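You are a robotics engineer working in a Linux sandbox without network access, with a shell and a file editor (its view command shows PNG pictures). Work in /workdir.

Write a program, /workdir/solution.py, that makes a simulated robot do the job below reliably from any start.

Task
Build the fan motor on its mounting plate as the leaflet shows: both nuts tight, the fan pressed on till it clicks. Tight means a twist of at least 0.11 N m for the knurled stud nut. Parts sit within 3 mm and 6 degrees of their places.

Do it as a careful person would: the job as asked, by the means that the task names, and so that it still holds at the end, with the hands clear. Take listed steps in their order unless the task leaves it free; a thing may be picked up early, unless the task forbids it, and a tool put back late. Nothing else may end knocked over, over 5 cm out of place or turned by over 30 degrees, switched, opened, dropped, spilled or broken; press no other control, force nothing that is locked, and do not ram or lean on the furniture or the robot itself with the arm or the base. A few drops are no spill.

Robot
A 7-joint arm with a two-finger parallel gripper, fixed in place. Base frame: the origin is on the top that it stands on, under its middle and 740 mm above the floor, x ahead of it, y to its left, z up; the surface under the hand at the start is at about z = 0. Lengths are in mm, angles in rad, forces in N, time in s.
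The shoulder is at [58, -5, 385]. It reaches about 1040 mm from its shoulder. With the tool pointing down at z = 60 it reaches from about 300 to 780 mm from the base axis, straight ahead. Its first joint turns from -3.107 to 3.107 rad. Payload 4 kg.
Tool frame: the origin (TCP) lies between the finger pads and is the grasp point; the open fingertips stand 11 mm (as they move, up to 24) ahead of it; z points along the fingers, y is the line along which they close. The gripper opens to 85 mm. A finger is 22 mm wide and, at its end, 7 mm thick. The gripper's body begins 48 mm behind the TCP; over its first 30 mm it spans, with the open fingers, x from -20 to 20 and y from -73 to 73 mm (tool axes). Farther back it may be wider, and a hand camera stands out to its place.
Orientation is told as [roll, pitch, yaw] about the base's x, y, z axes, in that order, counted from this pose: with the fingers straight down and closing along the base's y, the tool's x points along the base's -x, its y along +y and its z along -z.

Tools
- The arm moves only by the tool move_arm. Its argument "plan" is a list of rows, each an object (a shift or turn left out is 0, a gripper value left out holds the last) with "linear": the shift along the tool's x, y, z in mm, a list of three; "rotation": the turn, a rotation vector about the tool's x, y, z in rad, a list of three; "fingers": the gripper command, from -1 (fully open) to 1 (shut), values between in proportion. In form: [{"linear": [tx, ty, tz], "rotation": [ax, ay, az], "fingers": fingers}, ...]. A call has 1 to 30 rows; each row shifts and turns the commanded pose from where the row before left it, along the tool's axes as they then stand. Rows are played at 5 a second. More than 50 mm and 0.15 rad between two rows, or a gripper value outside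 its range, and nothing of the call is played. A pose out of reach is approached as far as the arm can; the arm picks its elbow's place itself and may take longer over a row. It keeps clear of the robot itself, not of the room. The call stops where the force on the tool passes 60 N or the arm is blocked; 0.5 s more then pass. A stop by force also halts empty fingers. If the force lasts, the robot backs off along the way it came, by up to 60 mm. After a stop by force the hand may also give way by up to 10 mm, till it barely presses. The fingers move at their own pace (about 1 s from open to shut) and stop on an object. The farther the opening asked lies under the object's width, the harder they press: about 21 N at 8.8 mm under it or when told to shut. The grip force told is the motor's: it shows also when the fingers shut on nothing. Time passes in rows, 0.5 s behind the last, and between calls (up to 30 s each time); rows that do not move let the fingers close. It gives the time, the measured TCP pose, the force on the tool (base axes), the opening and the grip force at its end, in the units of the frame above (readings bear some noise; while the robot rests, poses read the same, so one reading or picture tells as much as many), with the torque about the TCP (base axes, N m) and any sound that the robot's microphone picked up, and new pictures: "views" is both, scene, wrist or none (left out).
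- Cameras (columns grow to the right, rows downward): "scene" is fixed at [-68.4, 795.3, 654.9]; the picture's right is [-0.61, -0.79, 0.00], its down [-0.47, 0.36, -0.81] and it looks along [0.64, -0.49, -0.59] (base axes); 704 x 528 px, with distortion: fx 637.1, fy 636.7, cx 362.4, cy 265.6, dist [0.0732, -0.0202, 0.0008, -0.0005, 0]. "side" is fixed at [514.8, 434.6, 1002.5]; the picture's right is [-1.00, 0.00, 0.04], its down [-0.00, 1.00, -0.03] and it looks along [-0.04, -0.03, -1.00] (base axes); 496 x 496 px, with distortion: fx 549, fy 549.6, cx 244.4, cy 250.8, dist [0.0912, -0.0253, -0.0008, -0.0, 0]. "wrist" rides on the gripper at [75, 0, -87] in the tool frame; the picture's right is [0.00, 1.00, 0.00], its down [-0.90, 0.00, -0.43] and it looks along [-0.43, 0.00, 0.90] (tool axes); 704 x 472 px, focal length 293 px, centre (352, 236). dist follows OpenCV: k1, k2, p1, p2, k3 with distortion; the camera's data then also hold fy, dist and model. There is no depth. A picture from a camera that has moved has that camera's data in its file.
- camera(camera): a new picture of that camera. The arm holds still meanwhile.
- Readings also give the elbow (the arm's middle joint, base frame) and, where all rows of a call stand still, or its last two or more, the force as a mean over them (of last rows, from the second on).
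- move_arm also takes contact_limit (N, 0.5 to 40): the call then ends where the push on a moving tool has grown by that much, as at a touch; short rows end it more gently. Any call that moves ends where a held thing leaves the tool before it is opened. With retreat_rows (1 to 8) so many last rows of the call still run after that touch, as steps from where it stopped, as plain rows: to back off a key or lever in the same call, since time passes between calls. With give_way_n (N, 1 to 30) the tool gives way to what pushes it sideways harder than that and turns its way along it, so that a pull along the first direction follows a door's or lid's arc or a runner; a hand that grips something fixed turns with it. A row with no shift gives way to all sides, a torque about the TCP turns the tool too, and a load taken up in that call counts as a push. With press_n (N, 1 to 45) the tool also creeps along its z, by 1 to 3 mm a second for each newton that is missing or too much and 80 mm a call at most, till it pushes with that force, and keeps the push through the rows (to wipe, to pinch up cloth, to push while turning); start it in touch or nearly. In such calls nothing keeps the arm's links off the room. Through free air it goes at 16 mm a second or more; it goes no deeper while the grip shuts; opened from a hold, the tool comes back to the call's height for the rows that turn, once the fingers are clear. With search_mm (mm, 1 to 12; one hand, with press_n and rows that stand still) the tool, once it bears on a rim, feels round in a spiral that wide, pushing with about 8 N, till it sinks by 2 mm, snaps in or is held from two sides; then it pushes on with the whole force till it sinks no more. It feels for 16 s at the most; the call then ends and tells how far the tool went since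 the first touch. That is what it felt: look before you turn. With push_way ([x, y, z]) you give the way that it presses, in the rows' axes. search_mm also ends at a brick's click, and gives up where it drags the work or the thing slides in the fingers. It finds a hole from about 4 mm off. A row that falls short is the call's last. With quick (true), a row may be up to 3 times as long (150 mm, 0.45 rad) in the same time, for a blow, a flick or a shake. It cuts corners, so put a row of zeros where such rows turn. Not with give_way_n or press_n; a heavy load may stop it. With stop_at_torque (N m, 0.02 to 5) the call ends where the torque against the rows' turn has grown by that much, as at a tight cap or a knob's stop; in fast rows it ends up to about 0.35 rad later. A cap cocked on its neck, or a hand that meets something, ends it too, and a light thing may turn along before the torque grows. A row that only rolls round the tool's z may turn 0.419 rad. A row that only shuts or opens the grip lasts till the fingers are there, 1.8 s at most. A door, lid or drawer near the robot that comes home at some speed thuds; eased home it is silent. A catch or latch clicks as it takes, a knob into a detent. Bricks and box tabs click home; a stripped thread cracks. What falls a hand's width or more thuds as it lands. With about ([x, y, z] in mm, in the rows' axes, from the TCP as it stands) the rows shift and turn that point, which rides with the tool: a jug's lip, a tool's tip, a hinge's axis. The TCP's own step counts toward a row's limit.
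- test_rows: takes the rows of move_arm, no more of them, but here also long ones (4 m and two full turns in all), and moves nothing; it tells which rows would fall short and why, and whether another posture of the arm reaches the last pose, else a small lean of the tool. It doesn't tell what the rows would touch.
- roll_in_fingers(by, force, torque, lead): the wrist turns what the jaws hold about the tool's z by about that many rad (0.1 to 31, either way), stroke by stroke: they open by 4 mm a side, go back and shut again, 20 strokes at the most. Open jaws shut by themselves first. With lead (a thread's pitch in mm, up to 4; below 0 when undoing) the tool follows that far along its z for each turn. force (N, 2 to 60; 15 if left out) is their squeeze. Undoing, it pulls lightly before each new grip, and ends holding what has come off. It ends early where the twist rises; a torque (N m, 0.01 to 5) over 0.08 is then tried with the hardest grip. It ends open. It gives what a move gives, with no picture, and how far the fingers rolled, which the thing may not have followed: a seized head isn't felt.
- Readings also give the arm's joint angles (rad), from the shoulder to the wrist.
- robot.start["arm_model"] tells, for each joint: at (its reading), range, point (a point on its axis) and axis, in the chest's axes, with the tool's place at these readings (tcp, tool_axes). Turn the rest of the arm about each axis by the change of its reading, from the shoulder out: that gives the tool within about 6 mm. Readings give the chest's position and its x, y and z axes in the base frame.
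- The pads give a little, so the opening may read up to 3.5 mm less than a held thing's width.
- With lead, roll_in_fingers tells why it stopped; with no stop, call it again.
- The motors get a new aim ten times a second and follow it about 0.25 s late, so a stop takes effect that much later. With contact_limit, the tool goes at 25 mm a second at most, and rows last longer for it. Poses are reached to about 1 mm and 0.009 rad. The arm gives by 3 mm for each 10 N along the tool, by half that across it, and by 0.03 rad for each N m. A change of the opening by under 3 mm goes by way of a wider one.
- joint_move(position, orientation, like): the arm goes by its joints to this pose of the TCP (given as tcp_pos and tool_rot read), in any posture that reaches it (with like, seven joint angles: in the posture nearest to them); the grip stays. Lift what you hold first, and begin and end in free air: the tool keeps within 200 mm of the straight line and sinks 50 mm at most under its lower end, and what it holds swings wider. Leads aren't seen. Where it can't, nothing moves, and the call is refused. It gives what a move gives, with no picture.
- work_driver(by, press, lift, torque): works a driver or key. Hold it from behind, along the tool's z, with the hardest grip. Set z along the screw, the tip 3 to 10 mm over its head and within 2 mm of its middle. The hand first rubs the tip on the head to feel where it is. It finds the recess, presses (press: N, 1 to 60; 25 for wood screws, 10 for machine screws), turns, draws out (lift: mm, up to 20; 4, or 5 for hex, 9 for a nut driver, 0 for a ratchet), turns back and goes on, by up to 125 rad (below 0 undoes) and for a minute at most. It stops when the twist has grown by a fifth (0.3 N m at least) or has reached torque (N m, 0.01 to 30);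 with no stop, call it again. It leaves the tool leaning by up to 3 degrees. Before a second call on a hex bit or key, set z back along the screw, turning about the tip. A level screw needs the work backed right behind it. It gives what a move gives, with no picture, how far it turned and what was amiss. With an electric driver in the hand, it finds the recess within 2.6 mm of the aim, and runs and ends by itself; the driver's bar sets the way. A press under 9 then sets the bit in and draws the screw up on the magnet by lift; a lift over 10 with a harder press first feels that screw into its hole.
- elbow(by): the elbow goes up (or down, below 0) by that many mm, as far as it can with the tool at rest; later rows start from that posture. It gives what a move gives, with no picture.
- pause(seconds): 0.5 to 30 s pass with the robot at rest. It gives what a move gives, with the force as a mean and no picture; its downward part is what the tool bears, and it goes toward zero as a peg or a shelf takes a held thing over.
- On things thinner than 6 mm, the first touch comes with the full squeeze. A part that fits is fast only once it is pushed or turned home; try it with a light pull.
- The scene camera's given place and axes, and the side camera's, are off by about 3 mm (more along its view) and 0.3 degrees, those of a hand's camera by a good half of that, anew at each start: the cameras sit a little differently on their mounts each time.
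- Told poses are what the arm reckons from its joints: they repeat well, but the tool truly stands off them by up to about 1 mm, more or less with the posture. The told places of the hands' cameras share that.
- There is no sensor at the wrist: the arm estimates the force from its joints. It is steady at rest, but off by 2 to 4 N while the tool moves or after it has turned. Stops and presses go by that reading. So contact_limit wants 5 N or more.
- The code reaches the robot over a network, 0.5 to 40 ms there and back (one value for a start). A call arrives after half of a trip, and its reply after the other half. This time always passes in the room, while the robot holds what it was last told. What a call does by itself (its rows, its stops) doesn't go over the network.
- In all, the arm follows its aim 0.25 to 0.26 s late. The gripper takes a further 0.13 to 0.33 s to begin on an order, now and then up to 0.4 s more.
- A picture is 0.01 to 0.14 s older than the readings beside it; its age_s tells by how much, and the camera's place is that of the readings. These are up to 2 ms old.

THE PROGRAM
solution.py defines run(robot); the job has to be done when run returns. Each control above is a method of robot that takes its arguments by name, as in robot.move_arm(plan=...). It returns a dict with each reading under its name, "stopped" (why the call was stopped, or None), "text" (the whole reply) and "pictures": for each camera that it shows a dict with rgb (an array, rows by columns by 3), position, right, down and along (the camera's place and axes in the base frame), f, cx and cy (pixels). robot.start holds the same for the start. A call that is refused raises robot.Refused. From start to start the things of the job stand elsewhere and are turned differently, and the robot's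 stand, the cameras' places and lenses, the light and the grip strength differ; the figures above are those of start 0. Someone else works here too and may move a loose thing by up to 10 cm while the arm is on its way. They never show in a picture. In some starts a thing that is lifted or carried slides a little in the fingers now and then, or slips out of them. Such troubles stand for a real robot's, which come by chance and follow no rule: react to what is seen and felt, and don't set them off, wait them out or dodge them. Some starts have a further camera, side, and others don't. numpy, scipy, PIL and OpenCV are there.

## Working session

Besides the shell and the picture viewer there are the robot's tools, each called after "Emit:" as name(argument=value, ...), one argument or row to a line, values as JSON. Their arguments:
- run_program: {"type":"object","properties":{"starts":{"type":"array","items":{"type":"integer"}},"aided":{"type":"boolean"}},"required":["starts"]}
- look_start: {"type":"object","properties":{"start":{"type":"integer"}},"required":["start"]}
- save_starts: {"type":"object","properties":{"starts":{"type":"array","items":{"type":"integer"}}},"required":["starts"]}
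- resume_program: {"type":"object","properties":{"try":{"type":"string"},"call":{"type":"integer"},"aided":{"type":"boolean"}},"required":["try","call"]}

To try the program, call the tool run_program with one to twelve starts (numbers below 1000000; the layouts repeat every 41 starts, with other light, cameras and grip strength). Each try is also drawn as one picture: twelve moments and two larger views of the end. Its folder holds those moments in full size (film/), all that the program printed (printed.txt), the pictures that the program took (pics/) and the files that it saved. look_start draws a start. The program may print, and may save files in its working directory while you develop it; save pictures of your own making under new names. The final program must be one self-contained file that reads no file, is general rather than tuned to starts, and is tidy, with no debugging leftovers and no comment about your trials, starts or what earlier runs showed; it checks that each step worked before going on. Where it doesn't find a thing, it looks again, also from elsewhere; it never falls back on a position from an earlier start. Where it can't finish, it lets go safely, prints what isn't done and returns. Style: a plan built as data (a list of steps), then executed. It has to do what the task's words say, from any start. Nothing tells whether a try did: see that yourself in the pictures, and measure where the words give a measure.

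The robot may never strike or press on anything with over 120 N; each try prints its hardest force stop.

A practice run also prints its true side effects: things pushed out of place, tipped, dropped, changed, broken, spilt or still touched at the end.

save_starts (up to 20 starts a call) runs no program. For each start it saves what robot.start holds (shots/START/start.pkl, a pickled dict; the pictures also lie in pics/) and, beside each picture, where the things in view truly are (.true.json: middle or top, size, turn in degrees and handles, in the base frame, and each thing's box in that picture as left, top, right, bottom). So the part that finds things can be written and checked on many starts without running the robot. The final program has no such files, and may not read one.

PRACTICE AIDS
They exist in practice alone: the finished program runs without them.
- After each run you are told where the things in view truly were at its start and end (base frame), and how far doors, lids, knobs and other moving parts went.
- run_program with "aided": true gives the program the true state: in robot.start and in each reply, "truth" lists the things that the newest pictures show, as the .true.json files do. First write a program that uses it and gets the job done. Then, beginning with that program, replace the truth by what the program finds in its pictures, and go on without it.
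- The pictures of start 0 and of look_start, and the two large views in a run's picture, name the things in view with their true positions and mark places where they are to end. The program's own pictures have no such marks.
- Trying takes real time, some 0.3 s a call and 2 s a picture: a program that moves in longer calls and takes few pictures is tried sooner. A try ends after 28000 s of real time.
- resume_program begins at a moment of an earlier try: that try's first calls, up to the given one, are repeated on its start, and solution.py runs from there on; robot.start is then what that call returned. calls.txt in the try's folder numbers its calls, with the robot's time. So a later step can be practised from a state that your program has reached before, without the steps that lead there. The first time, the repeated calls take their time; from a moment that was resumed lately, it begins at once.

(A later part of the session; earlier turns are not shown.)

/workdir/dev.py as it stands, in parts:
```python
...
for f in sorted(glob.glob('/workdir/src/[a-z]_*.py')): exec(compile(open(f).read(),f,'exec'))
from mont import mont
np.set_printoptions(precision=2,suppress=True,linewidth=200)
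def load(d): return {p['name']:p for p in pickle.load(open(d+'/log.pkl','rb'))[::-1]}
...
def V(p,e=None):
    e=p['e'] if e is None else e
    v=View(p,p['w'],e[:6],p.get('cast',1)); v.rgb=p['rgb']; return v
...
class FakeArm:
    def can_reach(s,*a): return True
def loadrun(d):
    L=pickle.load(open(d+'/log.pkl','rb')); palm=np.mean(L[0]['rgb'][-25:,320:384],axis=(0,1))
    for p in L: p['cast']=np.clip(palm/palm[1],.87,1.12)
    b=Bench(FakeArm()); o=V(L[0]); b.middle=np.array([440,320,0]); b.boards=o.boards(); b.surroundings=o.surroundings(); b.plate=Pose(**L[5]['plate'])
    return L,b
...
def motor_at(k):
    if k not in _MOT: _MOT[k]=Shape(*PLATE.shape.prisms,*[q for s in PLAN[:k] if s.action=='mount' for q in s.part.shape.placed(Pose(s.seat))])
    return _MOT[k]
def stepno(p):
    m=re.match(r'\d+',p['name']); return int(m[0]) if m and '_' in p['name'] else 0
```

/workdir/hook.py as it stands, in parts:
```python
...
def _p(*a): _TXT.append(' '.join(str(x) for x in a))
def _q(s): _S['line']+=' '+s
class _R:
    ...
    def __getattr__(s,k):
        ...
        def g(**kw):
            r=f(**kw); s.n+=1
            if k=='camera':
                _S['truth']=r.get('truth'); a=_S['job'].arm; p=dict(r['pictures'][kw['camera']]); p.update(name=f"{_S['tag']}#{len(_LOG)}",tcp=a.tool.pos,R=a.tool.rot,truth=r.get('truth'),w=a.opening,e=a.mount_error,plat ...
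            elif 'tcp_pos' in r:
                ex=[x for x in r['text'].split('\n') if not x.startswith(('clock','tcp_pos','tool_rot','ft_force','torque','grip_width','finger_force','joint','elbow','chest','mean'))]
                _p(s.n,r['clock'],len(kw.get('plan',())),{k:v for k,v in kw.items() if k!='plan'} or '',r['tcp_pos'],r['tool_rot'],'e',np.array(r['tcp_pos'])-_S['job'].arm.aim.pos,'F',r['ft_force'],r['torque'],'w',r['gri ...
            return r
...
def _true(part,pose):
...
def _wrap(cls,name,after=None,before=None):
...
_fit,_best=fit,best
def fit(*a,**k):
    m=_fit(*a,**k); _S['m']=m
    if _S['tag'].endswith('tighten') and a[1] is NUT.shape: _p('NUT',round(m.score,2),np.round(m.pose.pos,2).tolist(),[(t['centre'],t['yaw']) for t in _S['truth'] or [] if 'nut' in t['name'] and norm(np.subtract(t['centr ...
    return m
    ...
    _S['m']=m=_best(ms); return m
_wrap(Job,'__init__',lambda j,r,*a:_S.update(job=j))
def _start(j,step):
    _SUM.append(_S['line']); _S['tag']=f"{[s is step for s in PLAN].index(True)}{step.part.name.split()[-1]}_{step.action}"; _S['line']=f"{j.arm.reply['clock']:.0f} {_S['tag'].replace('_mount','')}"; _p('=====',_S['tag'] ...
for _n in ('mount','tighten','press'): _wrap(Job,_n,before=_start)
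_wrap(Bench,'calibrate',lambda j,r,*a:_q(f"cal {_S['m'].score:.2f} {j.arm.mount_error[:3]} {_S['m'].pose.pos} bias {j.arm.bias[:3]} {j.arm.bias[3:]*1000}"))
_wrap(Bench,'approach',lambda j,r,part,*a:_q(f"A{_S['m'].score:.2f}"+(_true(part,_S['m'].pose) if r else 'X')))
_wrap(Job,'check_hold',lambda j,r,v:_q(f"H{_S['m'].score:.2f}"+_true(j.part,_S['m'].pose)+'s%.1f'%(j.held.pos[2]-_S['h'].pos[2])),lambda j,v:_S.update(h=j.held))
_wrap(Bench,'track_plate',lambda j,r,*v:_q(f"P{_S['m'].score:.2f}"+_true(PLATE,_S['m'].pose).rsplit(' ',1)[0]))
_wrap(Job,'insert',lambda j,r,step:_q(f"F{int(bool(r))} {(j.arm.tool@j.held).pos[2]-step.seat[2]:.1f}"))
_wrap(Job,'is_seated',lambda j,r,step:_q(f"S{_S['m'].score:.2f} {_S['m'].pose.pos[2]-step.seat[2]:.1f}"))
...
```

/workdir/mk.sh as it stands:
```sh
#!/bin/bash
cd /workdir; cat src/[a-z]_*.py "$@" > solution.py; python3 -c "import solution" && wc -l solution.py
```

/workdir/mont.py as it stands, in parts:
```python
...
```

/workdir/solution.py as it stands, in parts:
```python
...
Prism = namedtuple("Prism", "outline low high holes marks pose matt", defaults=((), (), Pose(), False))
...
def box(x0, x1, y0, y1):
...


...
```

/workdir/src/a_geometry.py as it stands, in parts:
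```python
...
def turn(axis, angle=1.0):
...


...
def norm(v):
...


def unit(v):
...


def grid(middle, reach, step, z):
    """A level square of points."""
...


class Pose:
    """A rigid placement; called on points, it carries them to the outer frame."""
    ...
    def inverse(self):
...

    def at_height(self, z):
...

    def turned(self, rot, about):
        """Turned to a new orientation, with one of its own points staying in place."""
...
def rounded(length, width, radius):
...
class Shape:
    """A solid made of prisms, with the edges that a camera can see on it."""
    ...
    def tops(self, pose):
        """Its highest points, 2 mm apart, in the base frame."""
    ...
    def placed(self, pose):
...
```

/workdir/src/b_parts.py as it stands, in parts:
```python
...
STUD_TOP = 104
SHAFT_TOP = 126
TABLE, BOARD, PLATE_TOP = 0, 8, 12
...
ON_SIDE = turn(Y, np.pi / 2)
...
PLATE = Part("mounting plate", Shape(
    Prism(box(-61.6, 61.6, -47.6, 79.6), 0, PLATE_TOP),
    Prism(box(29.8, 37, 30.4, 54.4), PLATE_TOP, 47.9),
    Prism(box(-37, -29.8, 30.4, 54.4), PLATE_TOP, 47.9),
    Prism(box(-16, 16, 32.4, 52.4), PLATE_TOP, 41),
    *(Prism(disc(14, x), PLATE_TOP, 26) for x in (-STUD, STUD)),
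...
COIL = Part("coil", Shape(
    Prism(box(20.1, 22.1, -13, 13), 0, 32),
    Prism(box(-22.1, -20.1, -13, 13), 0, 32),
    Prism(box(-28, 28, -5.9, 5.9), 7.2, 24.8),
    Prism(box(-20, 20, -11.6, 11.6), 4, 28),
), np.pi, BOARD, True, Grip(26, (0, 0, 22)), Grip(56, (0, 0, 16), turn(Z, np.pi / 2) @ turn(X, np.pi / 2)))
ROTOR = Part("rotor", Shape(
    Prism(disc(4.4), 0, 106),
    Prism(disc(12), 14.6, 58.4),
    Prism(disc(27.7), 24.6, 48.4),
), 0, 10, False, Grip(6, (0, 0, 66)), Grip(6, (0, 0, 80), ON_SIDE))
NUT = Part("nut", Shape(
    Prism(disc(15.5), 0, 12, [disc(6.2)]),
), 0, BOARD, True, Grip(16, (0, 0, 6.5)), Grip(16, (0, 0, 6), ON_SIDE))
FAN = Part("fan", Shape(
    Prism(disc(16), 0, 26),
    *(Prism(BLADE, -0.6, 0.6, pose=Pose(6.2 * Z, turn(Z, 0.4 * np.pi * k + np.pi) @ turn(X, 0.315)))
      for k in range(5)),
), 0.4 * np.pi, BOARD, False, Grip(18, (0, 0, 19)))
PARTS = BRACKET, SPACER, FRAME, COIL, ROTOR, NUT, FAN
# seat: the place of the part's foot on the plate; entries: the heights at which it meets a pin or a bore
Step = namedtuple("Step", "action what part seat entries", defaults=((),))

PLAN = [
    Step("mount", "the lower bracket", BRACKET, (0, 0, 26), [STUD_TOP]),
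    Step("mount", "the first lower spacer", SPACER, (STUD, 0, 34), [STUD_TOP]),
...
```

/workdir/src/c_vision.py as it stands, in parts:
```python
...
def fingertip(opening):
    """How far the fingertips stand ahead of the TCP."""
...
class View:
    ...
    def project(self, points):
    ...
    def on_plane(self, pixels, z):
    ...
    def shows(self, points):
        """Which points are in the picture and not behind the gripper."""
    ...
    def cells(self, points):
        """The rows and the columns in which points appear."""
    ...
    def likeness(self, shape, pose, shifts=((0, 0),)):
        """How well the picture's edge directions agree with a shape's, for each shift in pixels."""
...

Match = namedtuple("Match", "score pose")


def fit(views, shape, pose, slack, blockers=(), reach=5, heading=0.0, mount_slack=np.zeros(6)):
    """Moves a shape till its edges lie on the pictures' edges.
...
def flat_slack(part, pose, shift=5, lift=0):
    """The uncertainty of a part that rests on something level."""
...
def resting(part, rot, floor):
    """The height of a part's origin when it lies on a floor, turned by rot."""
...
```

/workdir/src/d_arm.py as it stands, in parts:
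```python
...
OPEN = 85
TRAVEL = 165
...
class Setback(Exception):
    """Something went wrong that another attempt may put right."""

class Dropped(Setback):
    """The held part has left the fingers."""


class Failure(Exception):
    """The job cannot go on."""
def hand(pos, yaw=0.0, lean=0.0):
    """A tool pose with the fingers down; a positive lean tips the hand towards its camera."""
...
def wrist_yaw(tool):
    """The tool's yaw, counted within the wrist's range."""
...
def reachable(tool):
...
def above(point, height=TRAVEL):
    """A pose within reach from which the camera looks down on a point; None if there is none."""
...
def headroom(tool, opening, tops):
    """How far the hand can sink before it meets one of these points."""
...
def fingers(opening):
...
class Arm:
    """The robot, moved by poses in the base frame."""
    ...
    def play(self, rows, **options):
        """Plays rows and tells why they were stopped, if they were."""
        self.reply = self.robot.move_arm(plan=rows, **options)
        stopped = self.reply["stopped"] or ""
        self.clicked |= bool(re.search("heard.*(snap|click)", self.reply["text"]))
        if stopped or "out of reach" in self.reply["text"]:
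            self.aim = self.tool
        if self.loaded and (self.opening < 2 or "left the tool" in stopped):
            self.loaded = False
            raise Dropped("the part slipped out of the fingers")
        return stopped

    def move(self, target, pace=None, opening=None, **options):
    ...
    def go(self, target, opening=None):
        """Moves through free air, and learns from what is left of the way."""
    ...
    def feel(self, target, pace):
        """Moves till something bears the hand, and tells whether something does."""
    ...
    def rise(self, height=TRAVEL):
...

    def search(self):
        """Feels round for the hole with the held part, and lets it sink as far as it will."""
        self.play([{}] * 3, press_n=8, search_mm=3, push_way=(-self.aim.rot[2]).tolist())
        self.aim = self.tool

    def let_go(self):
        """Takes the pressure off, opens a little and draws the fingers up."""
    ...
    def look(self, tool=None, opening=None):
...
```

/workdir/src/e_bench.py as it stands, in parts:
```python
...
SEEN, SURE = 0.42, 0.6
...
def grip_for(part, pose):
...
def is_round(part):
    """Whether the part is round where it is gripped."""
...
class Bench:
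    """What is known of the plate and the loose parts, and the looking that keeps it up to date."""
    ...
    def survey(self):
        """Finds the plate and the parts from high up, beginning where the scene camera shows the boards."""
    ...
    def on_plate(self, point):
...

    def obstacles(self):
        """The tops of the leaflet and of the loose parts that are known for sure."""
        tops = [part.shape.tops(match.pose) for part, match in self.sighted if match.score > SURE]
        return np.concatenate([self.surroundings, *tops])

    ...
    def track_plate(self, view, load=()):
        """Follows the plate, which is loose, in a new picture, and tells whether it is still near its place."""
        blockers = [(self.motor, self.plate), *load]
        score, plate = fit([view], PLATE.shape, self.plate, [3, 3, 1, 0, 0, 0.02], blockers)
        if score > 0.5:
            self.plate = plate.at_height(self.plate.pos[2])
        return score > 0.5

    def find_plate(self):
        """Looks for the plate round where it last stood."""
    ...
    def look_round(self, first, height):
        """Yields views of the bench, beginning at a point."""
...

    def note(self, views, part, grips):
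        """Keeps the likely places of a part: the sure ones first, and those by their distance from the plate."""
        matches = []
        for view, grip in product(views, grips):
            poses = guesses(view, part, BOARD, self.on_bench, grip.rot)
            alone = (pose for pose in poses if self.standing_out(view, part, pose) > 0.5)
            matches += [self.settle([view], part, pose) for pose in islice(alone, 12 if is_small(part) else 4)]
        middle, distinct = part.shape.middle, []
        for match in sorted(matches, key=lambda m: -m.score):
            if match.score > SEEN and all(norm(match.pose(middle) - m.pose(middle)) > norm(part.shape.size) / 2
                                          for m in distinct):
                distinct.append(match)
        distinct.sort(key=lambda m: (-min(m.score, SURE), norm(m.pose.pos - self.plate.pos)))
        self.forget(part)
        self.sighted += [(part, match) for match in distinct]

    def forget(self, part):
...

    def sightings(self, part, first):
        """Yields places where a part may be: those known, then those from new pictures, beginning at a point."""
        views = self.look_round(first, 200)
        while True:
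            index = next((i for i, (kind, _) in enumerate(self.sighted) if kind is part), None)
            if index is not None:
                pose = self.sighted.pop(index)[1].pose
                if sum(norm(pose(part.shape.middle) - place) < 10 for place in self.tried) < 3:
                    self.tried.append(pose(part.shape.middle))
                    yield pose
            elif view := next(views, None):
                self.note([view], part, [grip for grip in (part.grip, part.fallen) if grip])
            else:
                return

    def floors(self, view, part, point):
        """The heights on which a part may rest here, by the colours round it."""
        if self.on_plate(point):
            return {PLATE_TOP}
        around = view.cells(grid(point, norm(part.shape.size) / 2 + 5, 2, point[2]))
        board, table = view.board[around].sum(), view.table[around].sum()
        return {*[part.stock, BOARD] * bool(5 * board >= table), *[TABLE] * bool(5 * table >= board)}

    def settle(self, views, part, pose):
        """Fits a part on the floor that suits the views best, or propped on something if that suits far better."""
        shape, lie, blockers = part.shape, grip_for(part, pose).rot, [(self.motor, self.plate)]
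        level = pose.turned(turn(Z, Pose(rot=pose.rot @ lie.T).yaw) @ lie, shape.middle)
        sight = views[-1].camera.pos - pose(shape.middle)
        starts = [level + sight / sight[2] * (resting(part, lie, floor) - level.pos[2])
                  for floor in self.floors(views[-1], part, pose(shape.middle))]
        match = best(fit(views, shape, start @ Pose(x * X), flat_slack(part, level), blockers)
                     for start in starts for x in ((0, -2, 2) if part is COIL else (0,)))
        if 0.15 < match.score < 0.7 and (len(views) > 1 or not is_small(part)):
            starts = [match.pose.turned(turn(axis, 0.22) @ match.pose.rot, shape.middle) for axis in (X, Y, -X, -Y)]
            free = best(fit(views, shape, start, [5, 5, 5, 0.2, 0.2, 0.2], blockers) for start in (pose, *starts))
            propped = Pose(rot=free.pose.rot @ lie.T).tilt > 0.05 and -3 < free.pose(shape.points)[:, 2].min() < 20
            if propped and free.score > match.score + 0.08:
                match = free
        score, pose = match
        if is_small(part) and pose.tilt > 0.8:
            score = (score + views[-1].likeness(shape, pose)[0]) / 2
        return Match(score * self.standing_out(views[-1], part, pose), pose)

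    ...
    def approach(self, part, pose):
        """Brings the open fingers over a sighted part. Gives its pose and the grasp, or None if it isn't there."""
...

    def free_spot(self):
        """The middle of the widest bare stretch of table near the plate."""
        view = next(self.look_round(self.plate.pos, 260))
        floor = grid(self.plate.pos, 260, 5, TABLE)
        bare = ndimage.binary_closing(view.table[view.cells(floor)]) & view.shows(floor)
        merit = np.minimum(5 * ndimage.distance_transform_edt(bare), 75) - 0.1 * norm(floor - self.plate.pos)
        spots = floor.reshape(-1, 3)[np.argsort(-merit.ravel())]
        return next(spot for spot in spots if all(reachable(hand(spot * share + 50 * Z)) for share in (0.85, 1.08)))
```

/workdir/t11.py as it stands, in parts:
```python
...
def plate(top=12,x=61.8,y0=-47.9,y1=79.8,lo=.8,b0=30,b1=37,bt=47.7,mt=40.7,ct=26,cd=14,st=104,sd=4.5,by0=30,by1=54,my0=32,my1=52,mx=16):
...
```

View /workdir/v/a.png

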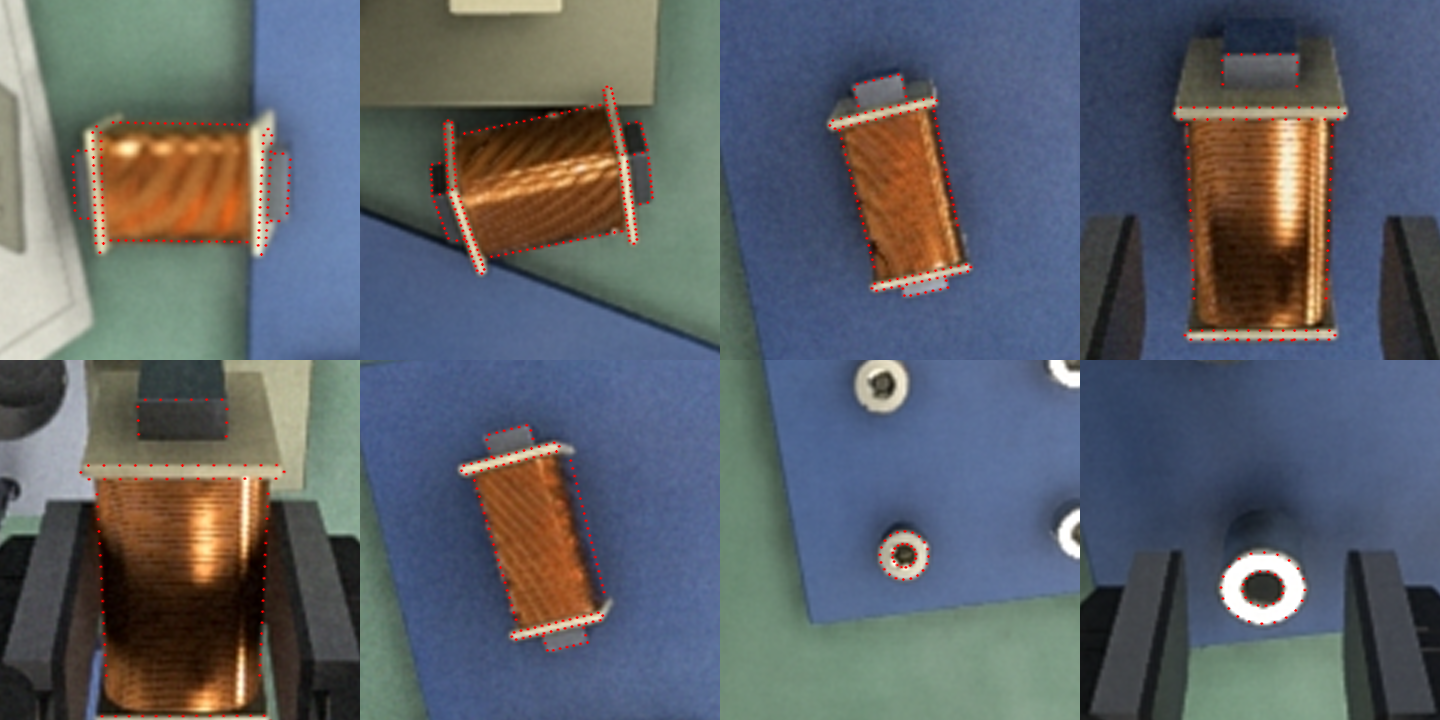

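```bash
cd /workdir; python3 - <<'E'
s=open('src/b_parts.py').read()
s=s.replace("    Prism(box(-20, 20, -11.6, 11.6), 4, 28),","    Prism(rounded(28, 23.4, 4.3), -20, 20, pose=Pose(16 * Z, ON_SIDE)),")
s=s.replace('''defaults=((),))

PLAN = [
''','''defaults=(None, None, ()))

PLAN = [
    Step("find", "the plate and the parts"),
''')
open('src/b_parts.py','w').write(s)
s=open('src/c_vision.py').read()
s=s.replace('''

Match = namedtuple''','''
    def aligned(self, shape, pose, reach=8):
        """The pose, shifted on its level by a few pixels to where the picture is most like the shape."""
        shifts = np.mgrid[-reach:reach + 1, -reach:reach + 1].reshape(2, -1).T
        middle, shift = pose(shape.middle), shifts[self.likeness(shape, pose, shifts).argmax()]
        return pose + (self.on_plane(self.project(middle) + shift, middle[2]) - middle)


Match = namedtuple''')
open('src/c_vision.py','w').write(s)
s=open('src/e_bench.py').read()
s=s.replace('''        match = best(fit(views, shape, start @ Pose(x * X), flat_slack(part, level), blockers)
                     for start in starts for x in ((0, -2, 2) if part is COIL else (0,)))
''','''        starts += [views[-1].aligned(shape, start) for start in starts]
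        match = best(fit(views, shape, start, flat_slack(part, level), blockers) for start in starts)
''').replace("0.15 < match.score < 0.7","0.2 < match.score < 0.68").replace("match.score + 0.08","match.score + 0.1")
s=s.replace('''        score, plate = fit([view], PLATE.shape, self.plate, [3, 3, 1, 0, 0, 0.02], blockers)
''','''        score, plate = best(fit([view], PLATE.shape, start, [3, 3, 1, 0, 0, 0.02], blockers)
                            for start in (self.plate, view.aligned(self.motor, self.plate)))
''')
open('src/e_bench.py','w').write(s)
s=open('src/d_arm.py').read()
s=s.replace('''    def search(self):''','''    def roll(self, angle):
        self.aim = self.aim @ Pose(rot=turn(Z, angle))
        if self.play([{"rotation": [0, 0, angle / 4]}] * 4):
            raise Setback("the hand was held up in its turn")

    def search(self):''')
s=s.replace('''class Dropped(Setback):
    """The held part has left the fingers."""


''','').replace('raise Dropped("the part slipped','raise Setback("it slipped')
open('src/d_arm.py','w').write(s)
E
cat > src/f_job.py <<'E'
# ---------------------------------------------------------------- the job

ATTEMPTS = 10
CLEAR = SHAFT_TOP + 14
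STROKE = 1.56
NUT_SQUEEZE = 30
FAN_PUSH = 35


def hold_on(part, pose, tool):
    """Where a part sits in the tool's frame once the fingers have centred and squared it."""
    grip, held = grip_for(part, pose), tool.inverse() @ pose
    axis = held.rot[:, 2]
    across = unit(Y - axis * axis[1]) if is_round(part) else held.rot @ grip.rot[1]
    held = held.turned(turn(np.cross(across, Y), np.sign(across[1])) @ held.rot, grip.point)
    held = held + -held(grip.point)[1] * Y
    if part.reversible and axis[2] > 0:
        held = held.turned(held.rot @ turn(X, np.pi), part.shape.middle)
    return held


class Job:
    def __init__(self, robot):
        self.arm = Arm(robot)
        self.bench = Bench(self.arm)
        self.setbacks = Setback, robot.Refused
        self.part = self.held = self.source = None
        self.misfits = 0

    def carry_out(self, step):
        self.source, self.bench.tried = None, []
        for attempt in range(ATTEMPTS):
            try:
                if attempt:
                    self.withdraw()
                return getattr(self, step.action)(step)
            except self.setbacks as setback:
                print(f"Setback with {step.what}: {setback}.")
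        raise Failure("every attempt went wrong")

    def withdraw(self):
        if self.arm.loaded:
            self.arm.rise(CLEAR + norm(self.held.pos))
        else:
            self.arm.let_go()

    def stand_clear(self):
        """Puts down what is still held and takes the hand away."""
        for _ in range(3):
            try:
                if self.arm.loaded:
                    self.set_down()
                self.arm.let_go()
                return self.arm.rise(260)
            except self.setbacks as setback:
                print(f"Setback in standing clear: {setback}.")

    def find(self, _):
        self.bench.survey()

    def mount(self, step):
        arm, bench = self.arm, self.bench
        if arm.loaded and self.misfits > 1:
            self.set_down()
        fell_home = self.source and not arm.loaded and bench.on_plate(arm.tool.pos) and self.is_seated(step)
        if not fell_home:
            if not arm.loaded:
                self.pick(step.part)
            if not (self.insert(step) or self.is_seated(step)):
                raise Setback("it does not sit on its place")
        bench.motor = Shape(*bench.motor.prisms, *step.part.shape.placed(Pose(step.seat)))

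    def pick(self, part):
        arm, bench = self.arm, self.bench
        if self.source:
            bench.forget(part)
        lost_at = self.source and 0.75 * self.source.pos + 0.25 * bench.plate.pos
        self.source = None
        found = next(filter(None, (bench.approach(part, pose) for pose in bench.sightings(part, lost_at))), None)
        if not found:
            raise Failure(f"no {part.name} is to be seen where the hand can take it")
        pose, grasp = found
        arm.feel(grasp, 5)
        if arm.tool.pos[2] > grasp.pos[2] + 2.5:
            raise Setback("the fingers met something beside it")
        arm.grip(0)
        if abs(arm.opening - grip_for(part, pose).width) > 2:
            raise Setback("the fingers did not close on it as they should")
        self.part, self.held, self.misfits = part, hold_on(part, pose, arm.tool), 0
        self.source, arm.loaded = arm.tool @ self.held, True
        arm.move(grasp + 25 * Z, pace=5)
        self.withdraw()

    def check_hold(self, view):
        """Sees how the held part sits in the fingers, in which it may have slid."""
        pose = view.tool @ self.held
        slack = [0.15, 1, 5, 0, 0, 0.01 * bool(self.part.period)]
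        score, pose = best(fit([view], self.part.shape, pose + slide * Z, slack, heading=view.tool.yaw, reach=4)
                           for slide in np.arange(-10, 8, 2.5))
        if score > SEEN:
            self.held = view.tool.inverse() @ pose

    def placing(self, places, tops):
        """The best tool pose that has the held part at one of these poses, and how far short of it the hand stops."""
        arm, obstacles = self.arm, self.bench.obstacles()
        liked_yaw = self.bench.plate.yaw - np.pi * (self.part is NUT)
        tools = (place @ self.held.inverse() for place in places)
        options = [(tool, max(0, -headroom(tool, arm.opening, tops))) for tool in tools
                   if tool.tilt > 2.1 and reachable(tool)]
        options.sort(key=lambda option: option[1] + 3 * abs(wrist_yaw(option[0]) - liked_yaw)
                     + 50 * (headroom(option[0], arm.opening, obstacles) < -option[1]))
        return next((option for option in options if arm.can_reach(option[0] + 100 * Z, option[0])), (None, np.inf))

    def set_down(self):
        """Puts the held part on a bare stretch of table, upright if it can, or else back where it was."""
        arm, part = self.arm, self.part
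        self.withdraw()
        goal = self.source @ self.held.inverse()
        lies = [np.eye(3)] * (part is not ROTOR) + [self.source.rot] * bool(self.source.tilt > 0.8)
        for lie, spot in product(lies, self.bench.free_spots()):
            rots = [turn(Z, yaw) @ lie for yaw in np.arange(24) * np.pi / 12]
            places = [Pose(spot - rot @ part.shape.middle, rot).at_height(resting(part, rot, TABLE)) for rot in rots]
            tool, short = self.placing(places, self.bench.tops())
            if short < 2.5:
                goal = tool
                break
        arm.go(goal.at_height(CLEAR + norm(self.held.pos)))
        arm.go(goal + 35 * Z)
        arm.feel(goal + -3 * Z, 3)
        arm.let_go()

    def insert(self, step):
        """Lowers the held part to its seat and lets go; tells whether it was felt to rest there."""
        arm, bench, part = self.arm, self.bench, step.part
        seats = [bench.plate @ Pose(step.seat, turn(Z, yaw)) for yaw in np.arange(0, 6.28, part.period or np.pi / 18)]
        goal, short = self.placing(seats, bench.tops())
        if step.seat[2] + short > min(step.entries) - 4:
            self.set_down()
            raise Setback("it had to be put down for a better grip")
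        seat = bench.plate.inverse() @ goal @ self.held

        def at(height):
            return bench.plate @ seat.at_height(height) @ self.held.inverse()

        top = max(*step.entries, STUD_TOP)
        arm.go(at(CLEAR))
        view = arm.look(at(top + 14))
        self.check_hold(view)
        if not bench.track_plate(view, [(part.shape, view.tool @ self.held)]):
            bench.find_plate()
            raise Setback("the plate had to be found again")
        arm.clicked = False
        for height in (top + 9, top + 6):
            arm.go(at(height))
        for entry in step.entries:
            arm.feel(at(entry + 3), 4)
            arm.move(at(entry - 4), pace=1)
            if arm.tool.pos[2] > at(entry - 1.7).pos[2]:
                arm.move(at(entry + 0.5), pace=5)
                arm.search()
                seat = seat + (bench.plate.inverse()((arm.tool @ self.held).pos) - seat.pos)
                if seat.pos[2] > entry - 3:
                    self.misfits += 1
                    raise Setback("it does not go onto its place")
                break
        if arm.aim.pos[2] > at(step.seat[2] + short + 4).pos[2]:
            arm.feel(at(step.seat[2] + short + 4), 4)
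        arm.feel(at(step.seat[2] + (short if short > 3 else -4.5)), 1)
        felt = abs(arm.tool.pos[2] - at(step.seat[2]).pos[2]) < 2
        arm.let_go()
        return felt

    def is_seated(self, step):
        """Whether a picture shows the part on its seat."""
        bench, part = self.bench, step.part
        self.arm.rise()
        view = self.arm.look(above(bench.plate(step.seat) - 20 * X), OPEN)
        if not bench.track_plate(view, [(part.shape, bench.plate @ Pose(step.seat))]):
            bench.find_plate()
        seats = [bench.plate @ Pose(step.seat, turn(Z, yaw)) for yaw in np.arange(0, 1.26 if part is FAN else 0.1, 0.1)]
        score, pose = best(fit([view], part.shape, seat, [0.2, 1, 3, 0, 0, 0.05 * bool(part.period)],
                               [(bench.motor, bench.plate)]) for seat in seats)
        return score > 0.55 and norm(pose.pos - seats[0].pos) < (8 if part is FAN else 4)

    def tighten(self, step):
        """Turns a nut in quarter turns till it has sunk no more for two turns, with the fingers slipping on it."""
        arm, bench, width = self.arm, self.bench, NUT.grip.width

        def astride(nut, side):
            return hand(nut.pos + (3 + fingertip(width)) * Z, bench.plate.yaw - np.pi + side * STROKE / 2)

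        nut = Pose(step.seat) + 4 * Z
        if not bench.track_plate(arm.look(astride(bench.plate @ nut, -1).at_height(TRAVEL), width + 6)):
            bench.find_plate()
            raise Setback("the plate had to be found again")
        nut, heights, pinch = bench.plate @ nut, [], 8
        if arm.feel(astride(nut, -1), 5):
            raise Setback("the fingers met something beside it")
        while len(heights) < 14:
            views = [arm.look(astride(nut, side)) for side in (-1, 1)]
            score, nut = best(fit(views, NUT.shape, nut + lift * Z, [2, 2, 2, 0, 0, 0], [(PLATE.shape, bench.plate)])
                              for lift in (1, -0.5, -2, -3.5))
            if score < 0.35:
                raise Setback("it is not to be seen on its stud")
            heights.append(nut.pos[2] - bench.plate(step.seat)[2])
            if len(heights) > 2 and heights[-3] - heights[-1] < 0.6 and heights[-1] < 2:
                return arm.rise()
            for stroke in range(4):
                if stroke:
                    arm.roll(-STROKE)
                arm.grip(width - pinch)
                pinch = min(pinch * np.sqrt(NUT_SQUEEZE / max(arm.reply["finger_force"], 10)), width)
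                arm.roll(STROKE)
                arm.grip(width + 6)
        raise Failure("the nut does not come tight")

    def press(self, step):
        """Pushes on the fan's hub with shut fingers, unless it has clicked home under the hand that brought it."""
        arm = self.arm
        if not arm.clicked and self.is_seated(step):
            home = hand(self.bench.plate(step.seat) + (FAN.shape.size[2] + fingertip(0)) * Z)
            arm.rise(home.pos[2] + 25)
            arm.go(home + 25 * Z, 0)
            arm.feel(home, 3)
            arm.move(home + -15 * Z, pace=1, contact_limit=FAN_PUSH)
            arm.go(home + 25 * Z)
        if not arm.clicked:
            raise Setback("it has not clicked")


def run(robot):
    job, left = Job(robot), list(PLAN)
    try:
        while left:
            job.carry_out(left[0])
            left.pop(0)
        print("The motor is built: both nuts are tight and the fan has clicked on.")
    except Failure as failure:
        print(f"Stopped, as {failure}. Not done: {', '.join(f'{step.action} {step.what}' for step in left)}.")
    job.stand_clear()
E
python3 - <<'E'
s=open('/workdir/src/e_bench.py').read()
old=s[s.index('    def free_spot'):]
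s=s.replace(old,'''    def free_spots(self):
        """The middles of the widest bare stretches of table near the plate."""
        self.arm.rise(260)
        view = self.arm.look(above(self.plate.pos, 260))
        floor = grid(self.plate.pos, 260, 5, TABLE)
        room = 5 * ndimage.distance_transform_edt(ndimage.binary_closing(view.table[view.cells(floor)]) & view.shows(floor))
        merit = np.minimum(room, 75) - 0.1 * norm(floor - self.plate.pos)
        peaks = (merit == ndimage.maximum_filter(merit, 15)) & (room > 35)
        return floor[peaks][np.argsort(-merit[peaks])]


''')
s=s.replace('''    def obstacles(self):''','''    def tops(self):
        """The tops of the motor and of the table round it."""
        return np.concatenate([self.motor.tops(self.plate), *grid(self.plate.pos, 300, 6, TABLE)])

    def obstacles(self):''')
old=s[s.index('    def sightings'):s.index('    def floors')]
s=s.replace(old,'''    def known_places(self, part):
        """Yields and forgets the sightings of a part, but for those that have often come to nothing."""
        for sighting in [sighting for sighting in self.sighted if sighting[0] is part]:
            self.sighted = [other for other in self.sighted if other is not sighting]
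            pose = sighting[1].pose
            self.tried.append(pose(part.shape.middle))
            if sum(norm(place - self.tried[-1]) < 10 for place in self.tried) < 4:
                yield pose

    def sightings(self, part, lost_at=None):
        """Yields places where a part may be: first those known, then those from new pictures."""
        yield from self.known_places(part)
        for view in self.look_round(self.arm.tool.pos if lost_at is None else lost_at, 200):
            self.note([view], part, [grip for grip in (part.grip, part.fallen) if grip])
            yield from self.known_places(part)

''')
open('/workdir/src/e_bench.py','w').write(s)
s=open('/workdir/hook.py').read()
s=s.replace("np.array(r['tcp_pos'])-_S['job'].arm.aim.pos","np.array(r['tcp_pos'])+_S['job'].arm.bias[:3]-_S['job'].arm.aim.pos")
old=s[s.index("    if _S['tag'].endswith('tighten')"):s.index("_wrap(Job,'__init__'")]
s=s.replace(old,'''    _S['sh']=a[1]; return m
def best(ms):
    _S['m']=m=_best(ms)
    if _S['tag'].endswith('tighten') and _S['sh'] is NUT.shape:
        T=[t['yaw'] for t in _S['truth'] or [] if 'nut' in t['name'] and norm(np.subtract(t['centre'],m.pose.pos))<15]
        _p('NUT',round(m.score,2),np.round(m.pose.pos,2).tolist(),T); _q('%.2f/%d'%(m.pose.pos[2],m.score*100)+''.join('/%d'%t for t in T))
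    return m
_wrap(Bench,'settle',lambda j,r,*a:_S.update(m=r))
_wrap(Bench,'note',lambda j,r,v,part,g:_p('NOTE',part.name,[(round(float(m.score),2),m.pose.pos,round(np.degrees(m.pose.tilt))) for q,m in j.sighted if q is part]))
_wrap(Arm,'search',lambda j,r:_q('SEARCH'))
_wrap(Job,'set_down',before=lambda j:_q('DOWN'))
_wrap(Job,'placing',lambda j,r,*a:r[1] and _q('short%.1f'%r[1]))
''')
s=s.replace('''{(j.arm.tool@j.held).pos[2]-step.seat[2]:.1f}''','').replace("(_true(part,_S['m'].pose) if r else 'X')","(_true(part,_S['m'].pose)+('T%d'%np.degrees(r[0].tilt) if r[0].tilt>.01 else '') if r else 'X')")
open('/workdir/hook.py','w').write(s)
E
./mk.sh hook.py; python3 t19.py 019
cat > t21.py <<'E'
exec(open('dev.py').read())
for d in sorted(glob.glob('runs/019_*'))[1:]:
    L,b=loadrun(d); line=''
    for k in (0,1,2,3,4,5,6,7,8,9,11,13):
        P=[p for p in L if stepno(p)==k and 'mount' in p['name']]
        if not P or norm(P[-1]['tcp'][:2]-b.plate.pos[:2])>60: continue
        v=V(P[-1]); r=[]
        for j in (k,k+1+(k>8))[:2-(k==13)]:
            st=PLAN[j]; part=st.part; b.motor=motor_at(j)
            seats=[b.plate@Pose(st.seat,turn(Z,y)) for y in np.arange(0,1.26 if part is FAN else .1,.1)]
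            m=best(fit([v],part.shape,s,[.2,1,3,0,0,.05*bool(part.period)],[(b.motor,b.plate)]) for s in seats); r.append('%d(%.0f)'%(m.score*100,norm(m.pose.pos-seats[0].pos)))
        line+=f' {k}:'+'/'.join(r)
    print(line)
E
python3 t21.py
```

```text
1244 solution.pymultiprocessing.pool.RemoteTraceback: 
"""
Traceback (most recent call last):
  File "/workdir/t19.py", line 14, in job
    k=stepno(q); part=PLAN[k].part; n=part.name.split()[-1]; b.motor=motor_at(k); T=truth(q,n)
                                      ^^^^^^^^^
AttributeError: 'NoneType' object has no attribute 'name'
"""

The above exception was the direct cause of the following exception:

Traceback (most recent call last):
  File "/workdir/t19.py", line 21, in <module>
    for l in Pool(2).map(job,sorted(sum((glob.glob(f'runs/{r}_*') for r in sys.argv[1:]),[])),1): print(l)
             ~~~~~~~~~~~^^^^^^^^^^^^^^^^^^^^^^^^^^^^^^^^^^^^^^^^^^^^^^^^^^^^^^^^^^^^^^^^^^^^^^^^
AttributeError: 'NoneType' object has no attribute 'name'
Traceback (most recent call last):
  File "/workdir/t21.py", line 10, in <module>
    seats=[b.plate@Pose(st.seat,turn(Z,y)) for y in np.arange(0,1.26 if part is FAN else .1,.1)]
           ~~~~~~~^~~~~~~~~~~~~~~~~~~~~~~~
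  File "/workdir/src/a_geometry.py", line 55, in __matmul__
    return Pose(self(other.pos), self.rot @ other.rot)
                ~~~~^^^^^^^^^^^
  File "/workdir/src/a_geometry.py", line 52, in __call__
    return np.asarray(points) @ self.rot.T + self.pos
           ~~~~~~~~~~~~~~~~~~~^~~~~~~~~~~~
ValueError: matmul: Input operand 0 does not have enough dimensions (has 0, gufunc core with signature (n?,k),(k,m?)->(n?,m?) requires 1)
```

```bash
cd /workdir; python3 - <<'E'
s=open('src/e_bench.py').read()
s=s.replace("def note(self, views, part, grips):","def note(self, views, part, grips, least=SURE):").replace("if match.score > SEEN and all(","if match.score > least and all(").replace("\n                                          for m in distinct","\n                                           for m in distinct")
s=s.replace('''        for view in self.look_round(self.arm.tool.pos if lost_at is None else lost_at, 200):
            self.note([view], part, [grip for grip in (part.grip, part.fallen) if grip])
''','''        for count, view in enumerate(self.look_round(self.arm.tool.pos if lost_at is None else lost_at, 200)):
            self.note([view], part, [grip for grip in (part.grip, part.fallen) if grip], max(SEEN, 0.56 - 0.03 * count))
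''').replace('first those known, then those from new pictures.','those known, then ever less sure ones from new pictures.')
open('src/e_bench.py','w').write(s)
s=open('dev.py').read().replace("from mont import mont","from mont import mont\nPLAN=PLAN[1:]"); open('dev.py','w').write(s)
s=open('hook.py').read().replace("[s is step for s in PLAN]","[s is step for s in PLAN[1:]]"); open('hook.py','w').write(s)
E
./mk.sh hook.py; python3 t19.py 019; python3 t21.py
```

```text
1244 solution.py
15 P0.83 br 94 91 sp 88 86 92 91 fr 90 co 76 ro 86 nu 86 93 fa 82 44s
     br95,83 sp92,69
16 P0.81 br 91 91 sp 80 81 90 94 fr 91 co 77 ro 90 nu 89 92 fa 79 42s
     br95,76 sp92,88 sp93,84 fr93,54 co76,70 ro88,80 sp88,88 sp91,79 br92,85
17 P0.80 br 87 85 sp 73 89 93 88 fr 85 co 74 ro 82 nu 80 82 fa 84 42s
     br89,69 sp90,77 sp90,76 fr89,77 fr89,74 co75,77 ro89,87 sp90,80 sp90,81 br87,56 nu91,70 nu90,79 fa83,71
18 P0.70 br 93 92 sp 81 85 87 95 fr 91 co 77 ro 88 nu 92 95 fa 82 43s
     br95,83 sp88,70 sp91,61 fr93,73 co75,68 ro89,87 sp93,79 sp92,75 br78,76 nu97,81 nu94,79 fa86,78
19 P0.83 br 88 87 sp 89 82 90 95 fr 91 co 77 ro 86 nu 89 94 fa 80 45s
     br91,68 sp84,69 sp92,75 fr93,78 co78,56 ro88,87 sp87,63 sp86,74 br89,71 nu99,94 nu96,70 fa83,74
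20 P0.73 br 84 82 sp 76 79 96 83 fr 86 co 74 ro 87 nu 83 85 fa 84 43s
     br86,77 sp92,81 sp91,87 fr92,67 co76,68 ro85,85 sp92,74 sp93,72 br83,70 nu94,75 nu92,76 fa81,70
 0:93(0)/28(4) 1:84(1)/27(0) 2:72(1)/22(0) 3:87(0)/37(1) 4:78(1)/32(3) 5:81(2)/31(0) 6:88(1)/28(2) 7:77(1)/24(1) 8:78(1)/27(1)
 0:91(1)/37(3) 1:81(1)/27(1) 2:64(1)/17(0) 3:88(1)/33(2) 4:68(1)/27(3) 5:86(1)/24(0) 6:90(1)/23(2) 7:82(1)/22(1) 8:85(1)/16(1) 9:93(1)/33(5) 11:84(0)/18(0) 13:72(1)
 0:89(1)/35(3) 1:76(1)/29(1) 2:65(0)/19(1) 3:89(1)/37(1) 4:43(0)/17(1) 5:81(2)/34(2) 6:88(1)/21(3) 7:81(1)/25(0) 8:77(1)/22(1) 9:88(1)/38(4) 11:76(1)/21(0) 13:80(0)
 0:90(0)/36(3) 1:76(2)/26(0) 2:66(1)/17(0) 3:90(1)/36(1) 4:69(1)/26(2) 5:94(1)/21(0) 6:88(0)/29(1) 7:90(2)/24(1) 8:84(1)/30(1) 9:89(1)/28(4) 11:84(2)/20(1) 13:76(1)
 0:88(0)/43(4) 1:81(0)/22(0) 2:59(1)/15(1) 3:89(1)/35(1) 4:61(1)/25(2) 5:84(1)/19(0) 6:82(0)/24(2) 7:83(1)/24(1) 8:84(0)/24(1) 9:91(0)/36(4) 11:77(1)/14(1) 13:78(1)
```

```bash
cd /workdir; python3 - <<'E'
s=open('src/f_job.py').read()
s=s.replace("[0.2, 1, 3, 0, 0, 0.05 * bool(part.period)]","[1, 1, 1, 0, 0, 0.05 * bool(part.period)]").replace("score > 0.55 and","score > 0.5 and")
open('src/f_job.py','w').write(s)
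E
sed -i 's/\[.2,1,3,0/[1,1,1,0/' t21.py; python3 t21.py
cat > t22.py <<'E'
exec(open('dev.py').read())
import cProfile,pstats
L,b=loadrun('runs/019_start17'); vs=[V(p) for p in L[4:6]]
cProfile.run("for part in PARTS: b.note(vs,part,[part.grip])",'/tmp/p'); pstats.Stats('/tmp/p').sort_stats('cumtime').print_stats(16)
E
python3 t22.py | tail -20 | cut -c1-150
```

```text
 0:93(0)/29(1) 1:84(0)/42(1) 2:72(0)/22(0) 3:89(1)/38(1) 4:82(1)/27(1) 5:91(1)/36(0) 6:88(0)/46(1) 7:78(0)/26(1) 8:82(1)/27(1)
 0:91(0)/35(1) 1:83(0)/42(1) 2:66(0)/17(0) 3:89(1)/34(1) 4:71(1)/24(1) 5:88(1)/22(0) 6:91(0)/32(1) 7:83(0)/23(0) 8:87(1)/14(0) 9:93(1)/43(1) 11:85(0)/17(0) 13:75(1)
 0:89(1)/34(1) 1:78(1)/38(1) 2:65(0)/21(1) 3:91(1)/38(1) 4:79(1)/18(1) 5:91(1)/26(0) 6:89(1)/43(1) 7:79(1)/25(0) 8:82(1)/26(1) 9:89(0)/46(1) 11:76(1)/22(1) 13:80(0)
 0:91(1)/35(1) 1:77(1)/35(1) 2:67(1)/19(1) 3:91(1)/39(1) 4:70(1)/24(1) 5:94(1)/17(1) 6:88(0)/27(1) 7:89(1)/25(0) 8:84(1)/30(1) 9:89(1)/37(2) 11:85(1)/20(1) 13:78(1)
 0:88(1)/41(1) 1:81(0)/39(1) 2:59(1)/16(1) 3:89(1)/35(1) 4:61(1)/21(1) 5:89(1)/30(0) 6:82(0)/37(1) 7:83(1)/23(0) 8:84(0)/25(1) 9:91(0)/45(1) 11:77(0)/15(1) 13:78(1)

   ncalls  tottime  percall  cumtime  percall filename:lineno(function)
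        1    0.000    0.000   29.929   29.929 {built-in method builtins.exec}
        1    0.000    0.000   29.928   29.928 <string>:1(<module>)
        7    0.010    0.001   29.928    4.275 /workdir/src/e_bench.py:134(note)
       14    0.351    0.025   19.807    1.415 /workdir/src/c_vision.py:187(guesses)
    32057    4.655    0.000   16.690    0.001 /workdir/src/c_vision.py:124(likeness)
    34109    0.628    0.000   14.312    0.000 /workdir/src/c_vision.py:93(edges)
       76    0.008    0.000    8.513    0.112 /workdir/src/e_bench.py:177(settle)
    34123    4.283    0.000    8.291    0.000 /workdir/src/a_geometry.py:163(outline)
      100    0.001    0.000    7.988    0.080 /workdir/src/c_vision.py:173(best)
3217/2191    0.004    0.000    7.988    0.004 {built-in method builtins.max}
      342    0.326    0.001    7.975    0.023 /workdir/src/c_vision.py:141(fit)
      298    0.002    0.000    4.736    0.016 /workdir/src/e_bench.py:185(<genexpr>)
     4866    1.375    0.000    4.337    0.001 /workdir/src/a_geometry.py:157(hides)
      144    0.001    0.000    3.247    0.023 /workdir/src/e_bench.py:188(<genexpr>)
     2800    0.042    0.000    3.199    0.001 /workdir/src/c_vision.py:57(behind)
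   256440    2.713    0.000    2.713    0.000 {method 'reduce' of 'numpy.ufunc' objects}
```

```bash
cd /workdir; sed -i 's/score > 0.5 and norm/score > 0.53 and norm/' src/f_job.py; ./mk.sh hook.py
```

```text
1244 solution.py
```

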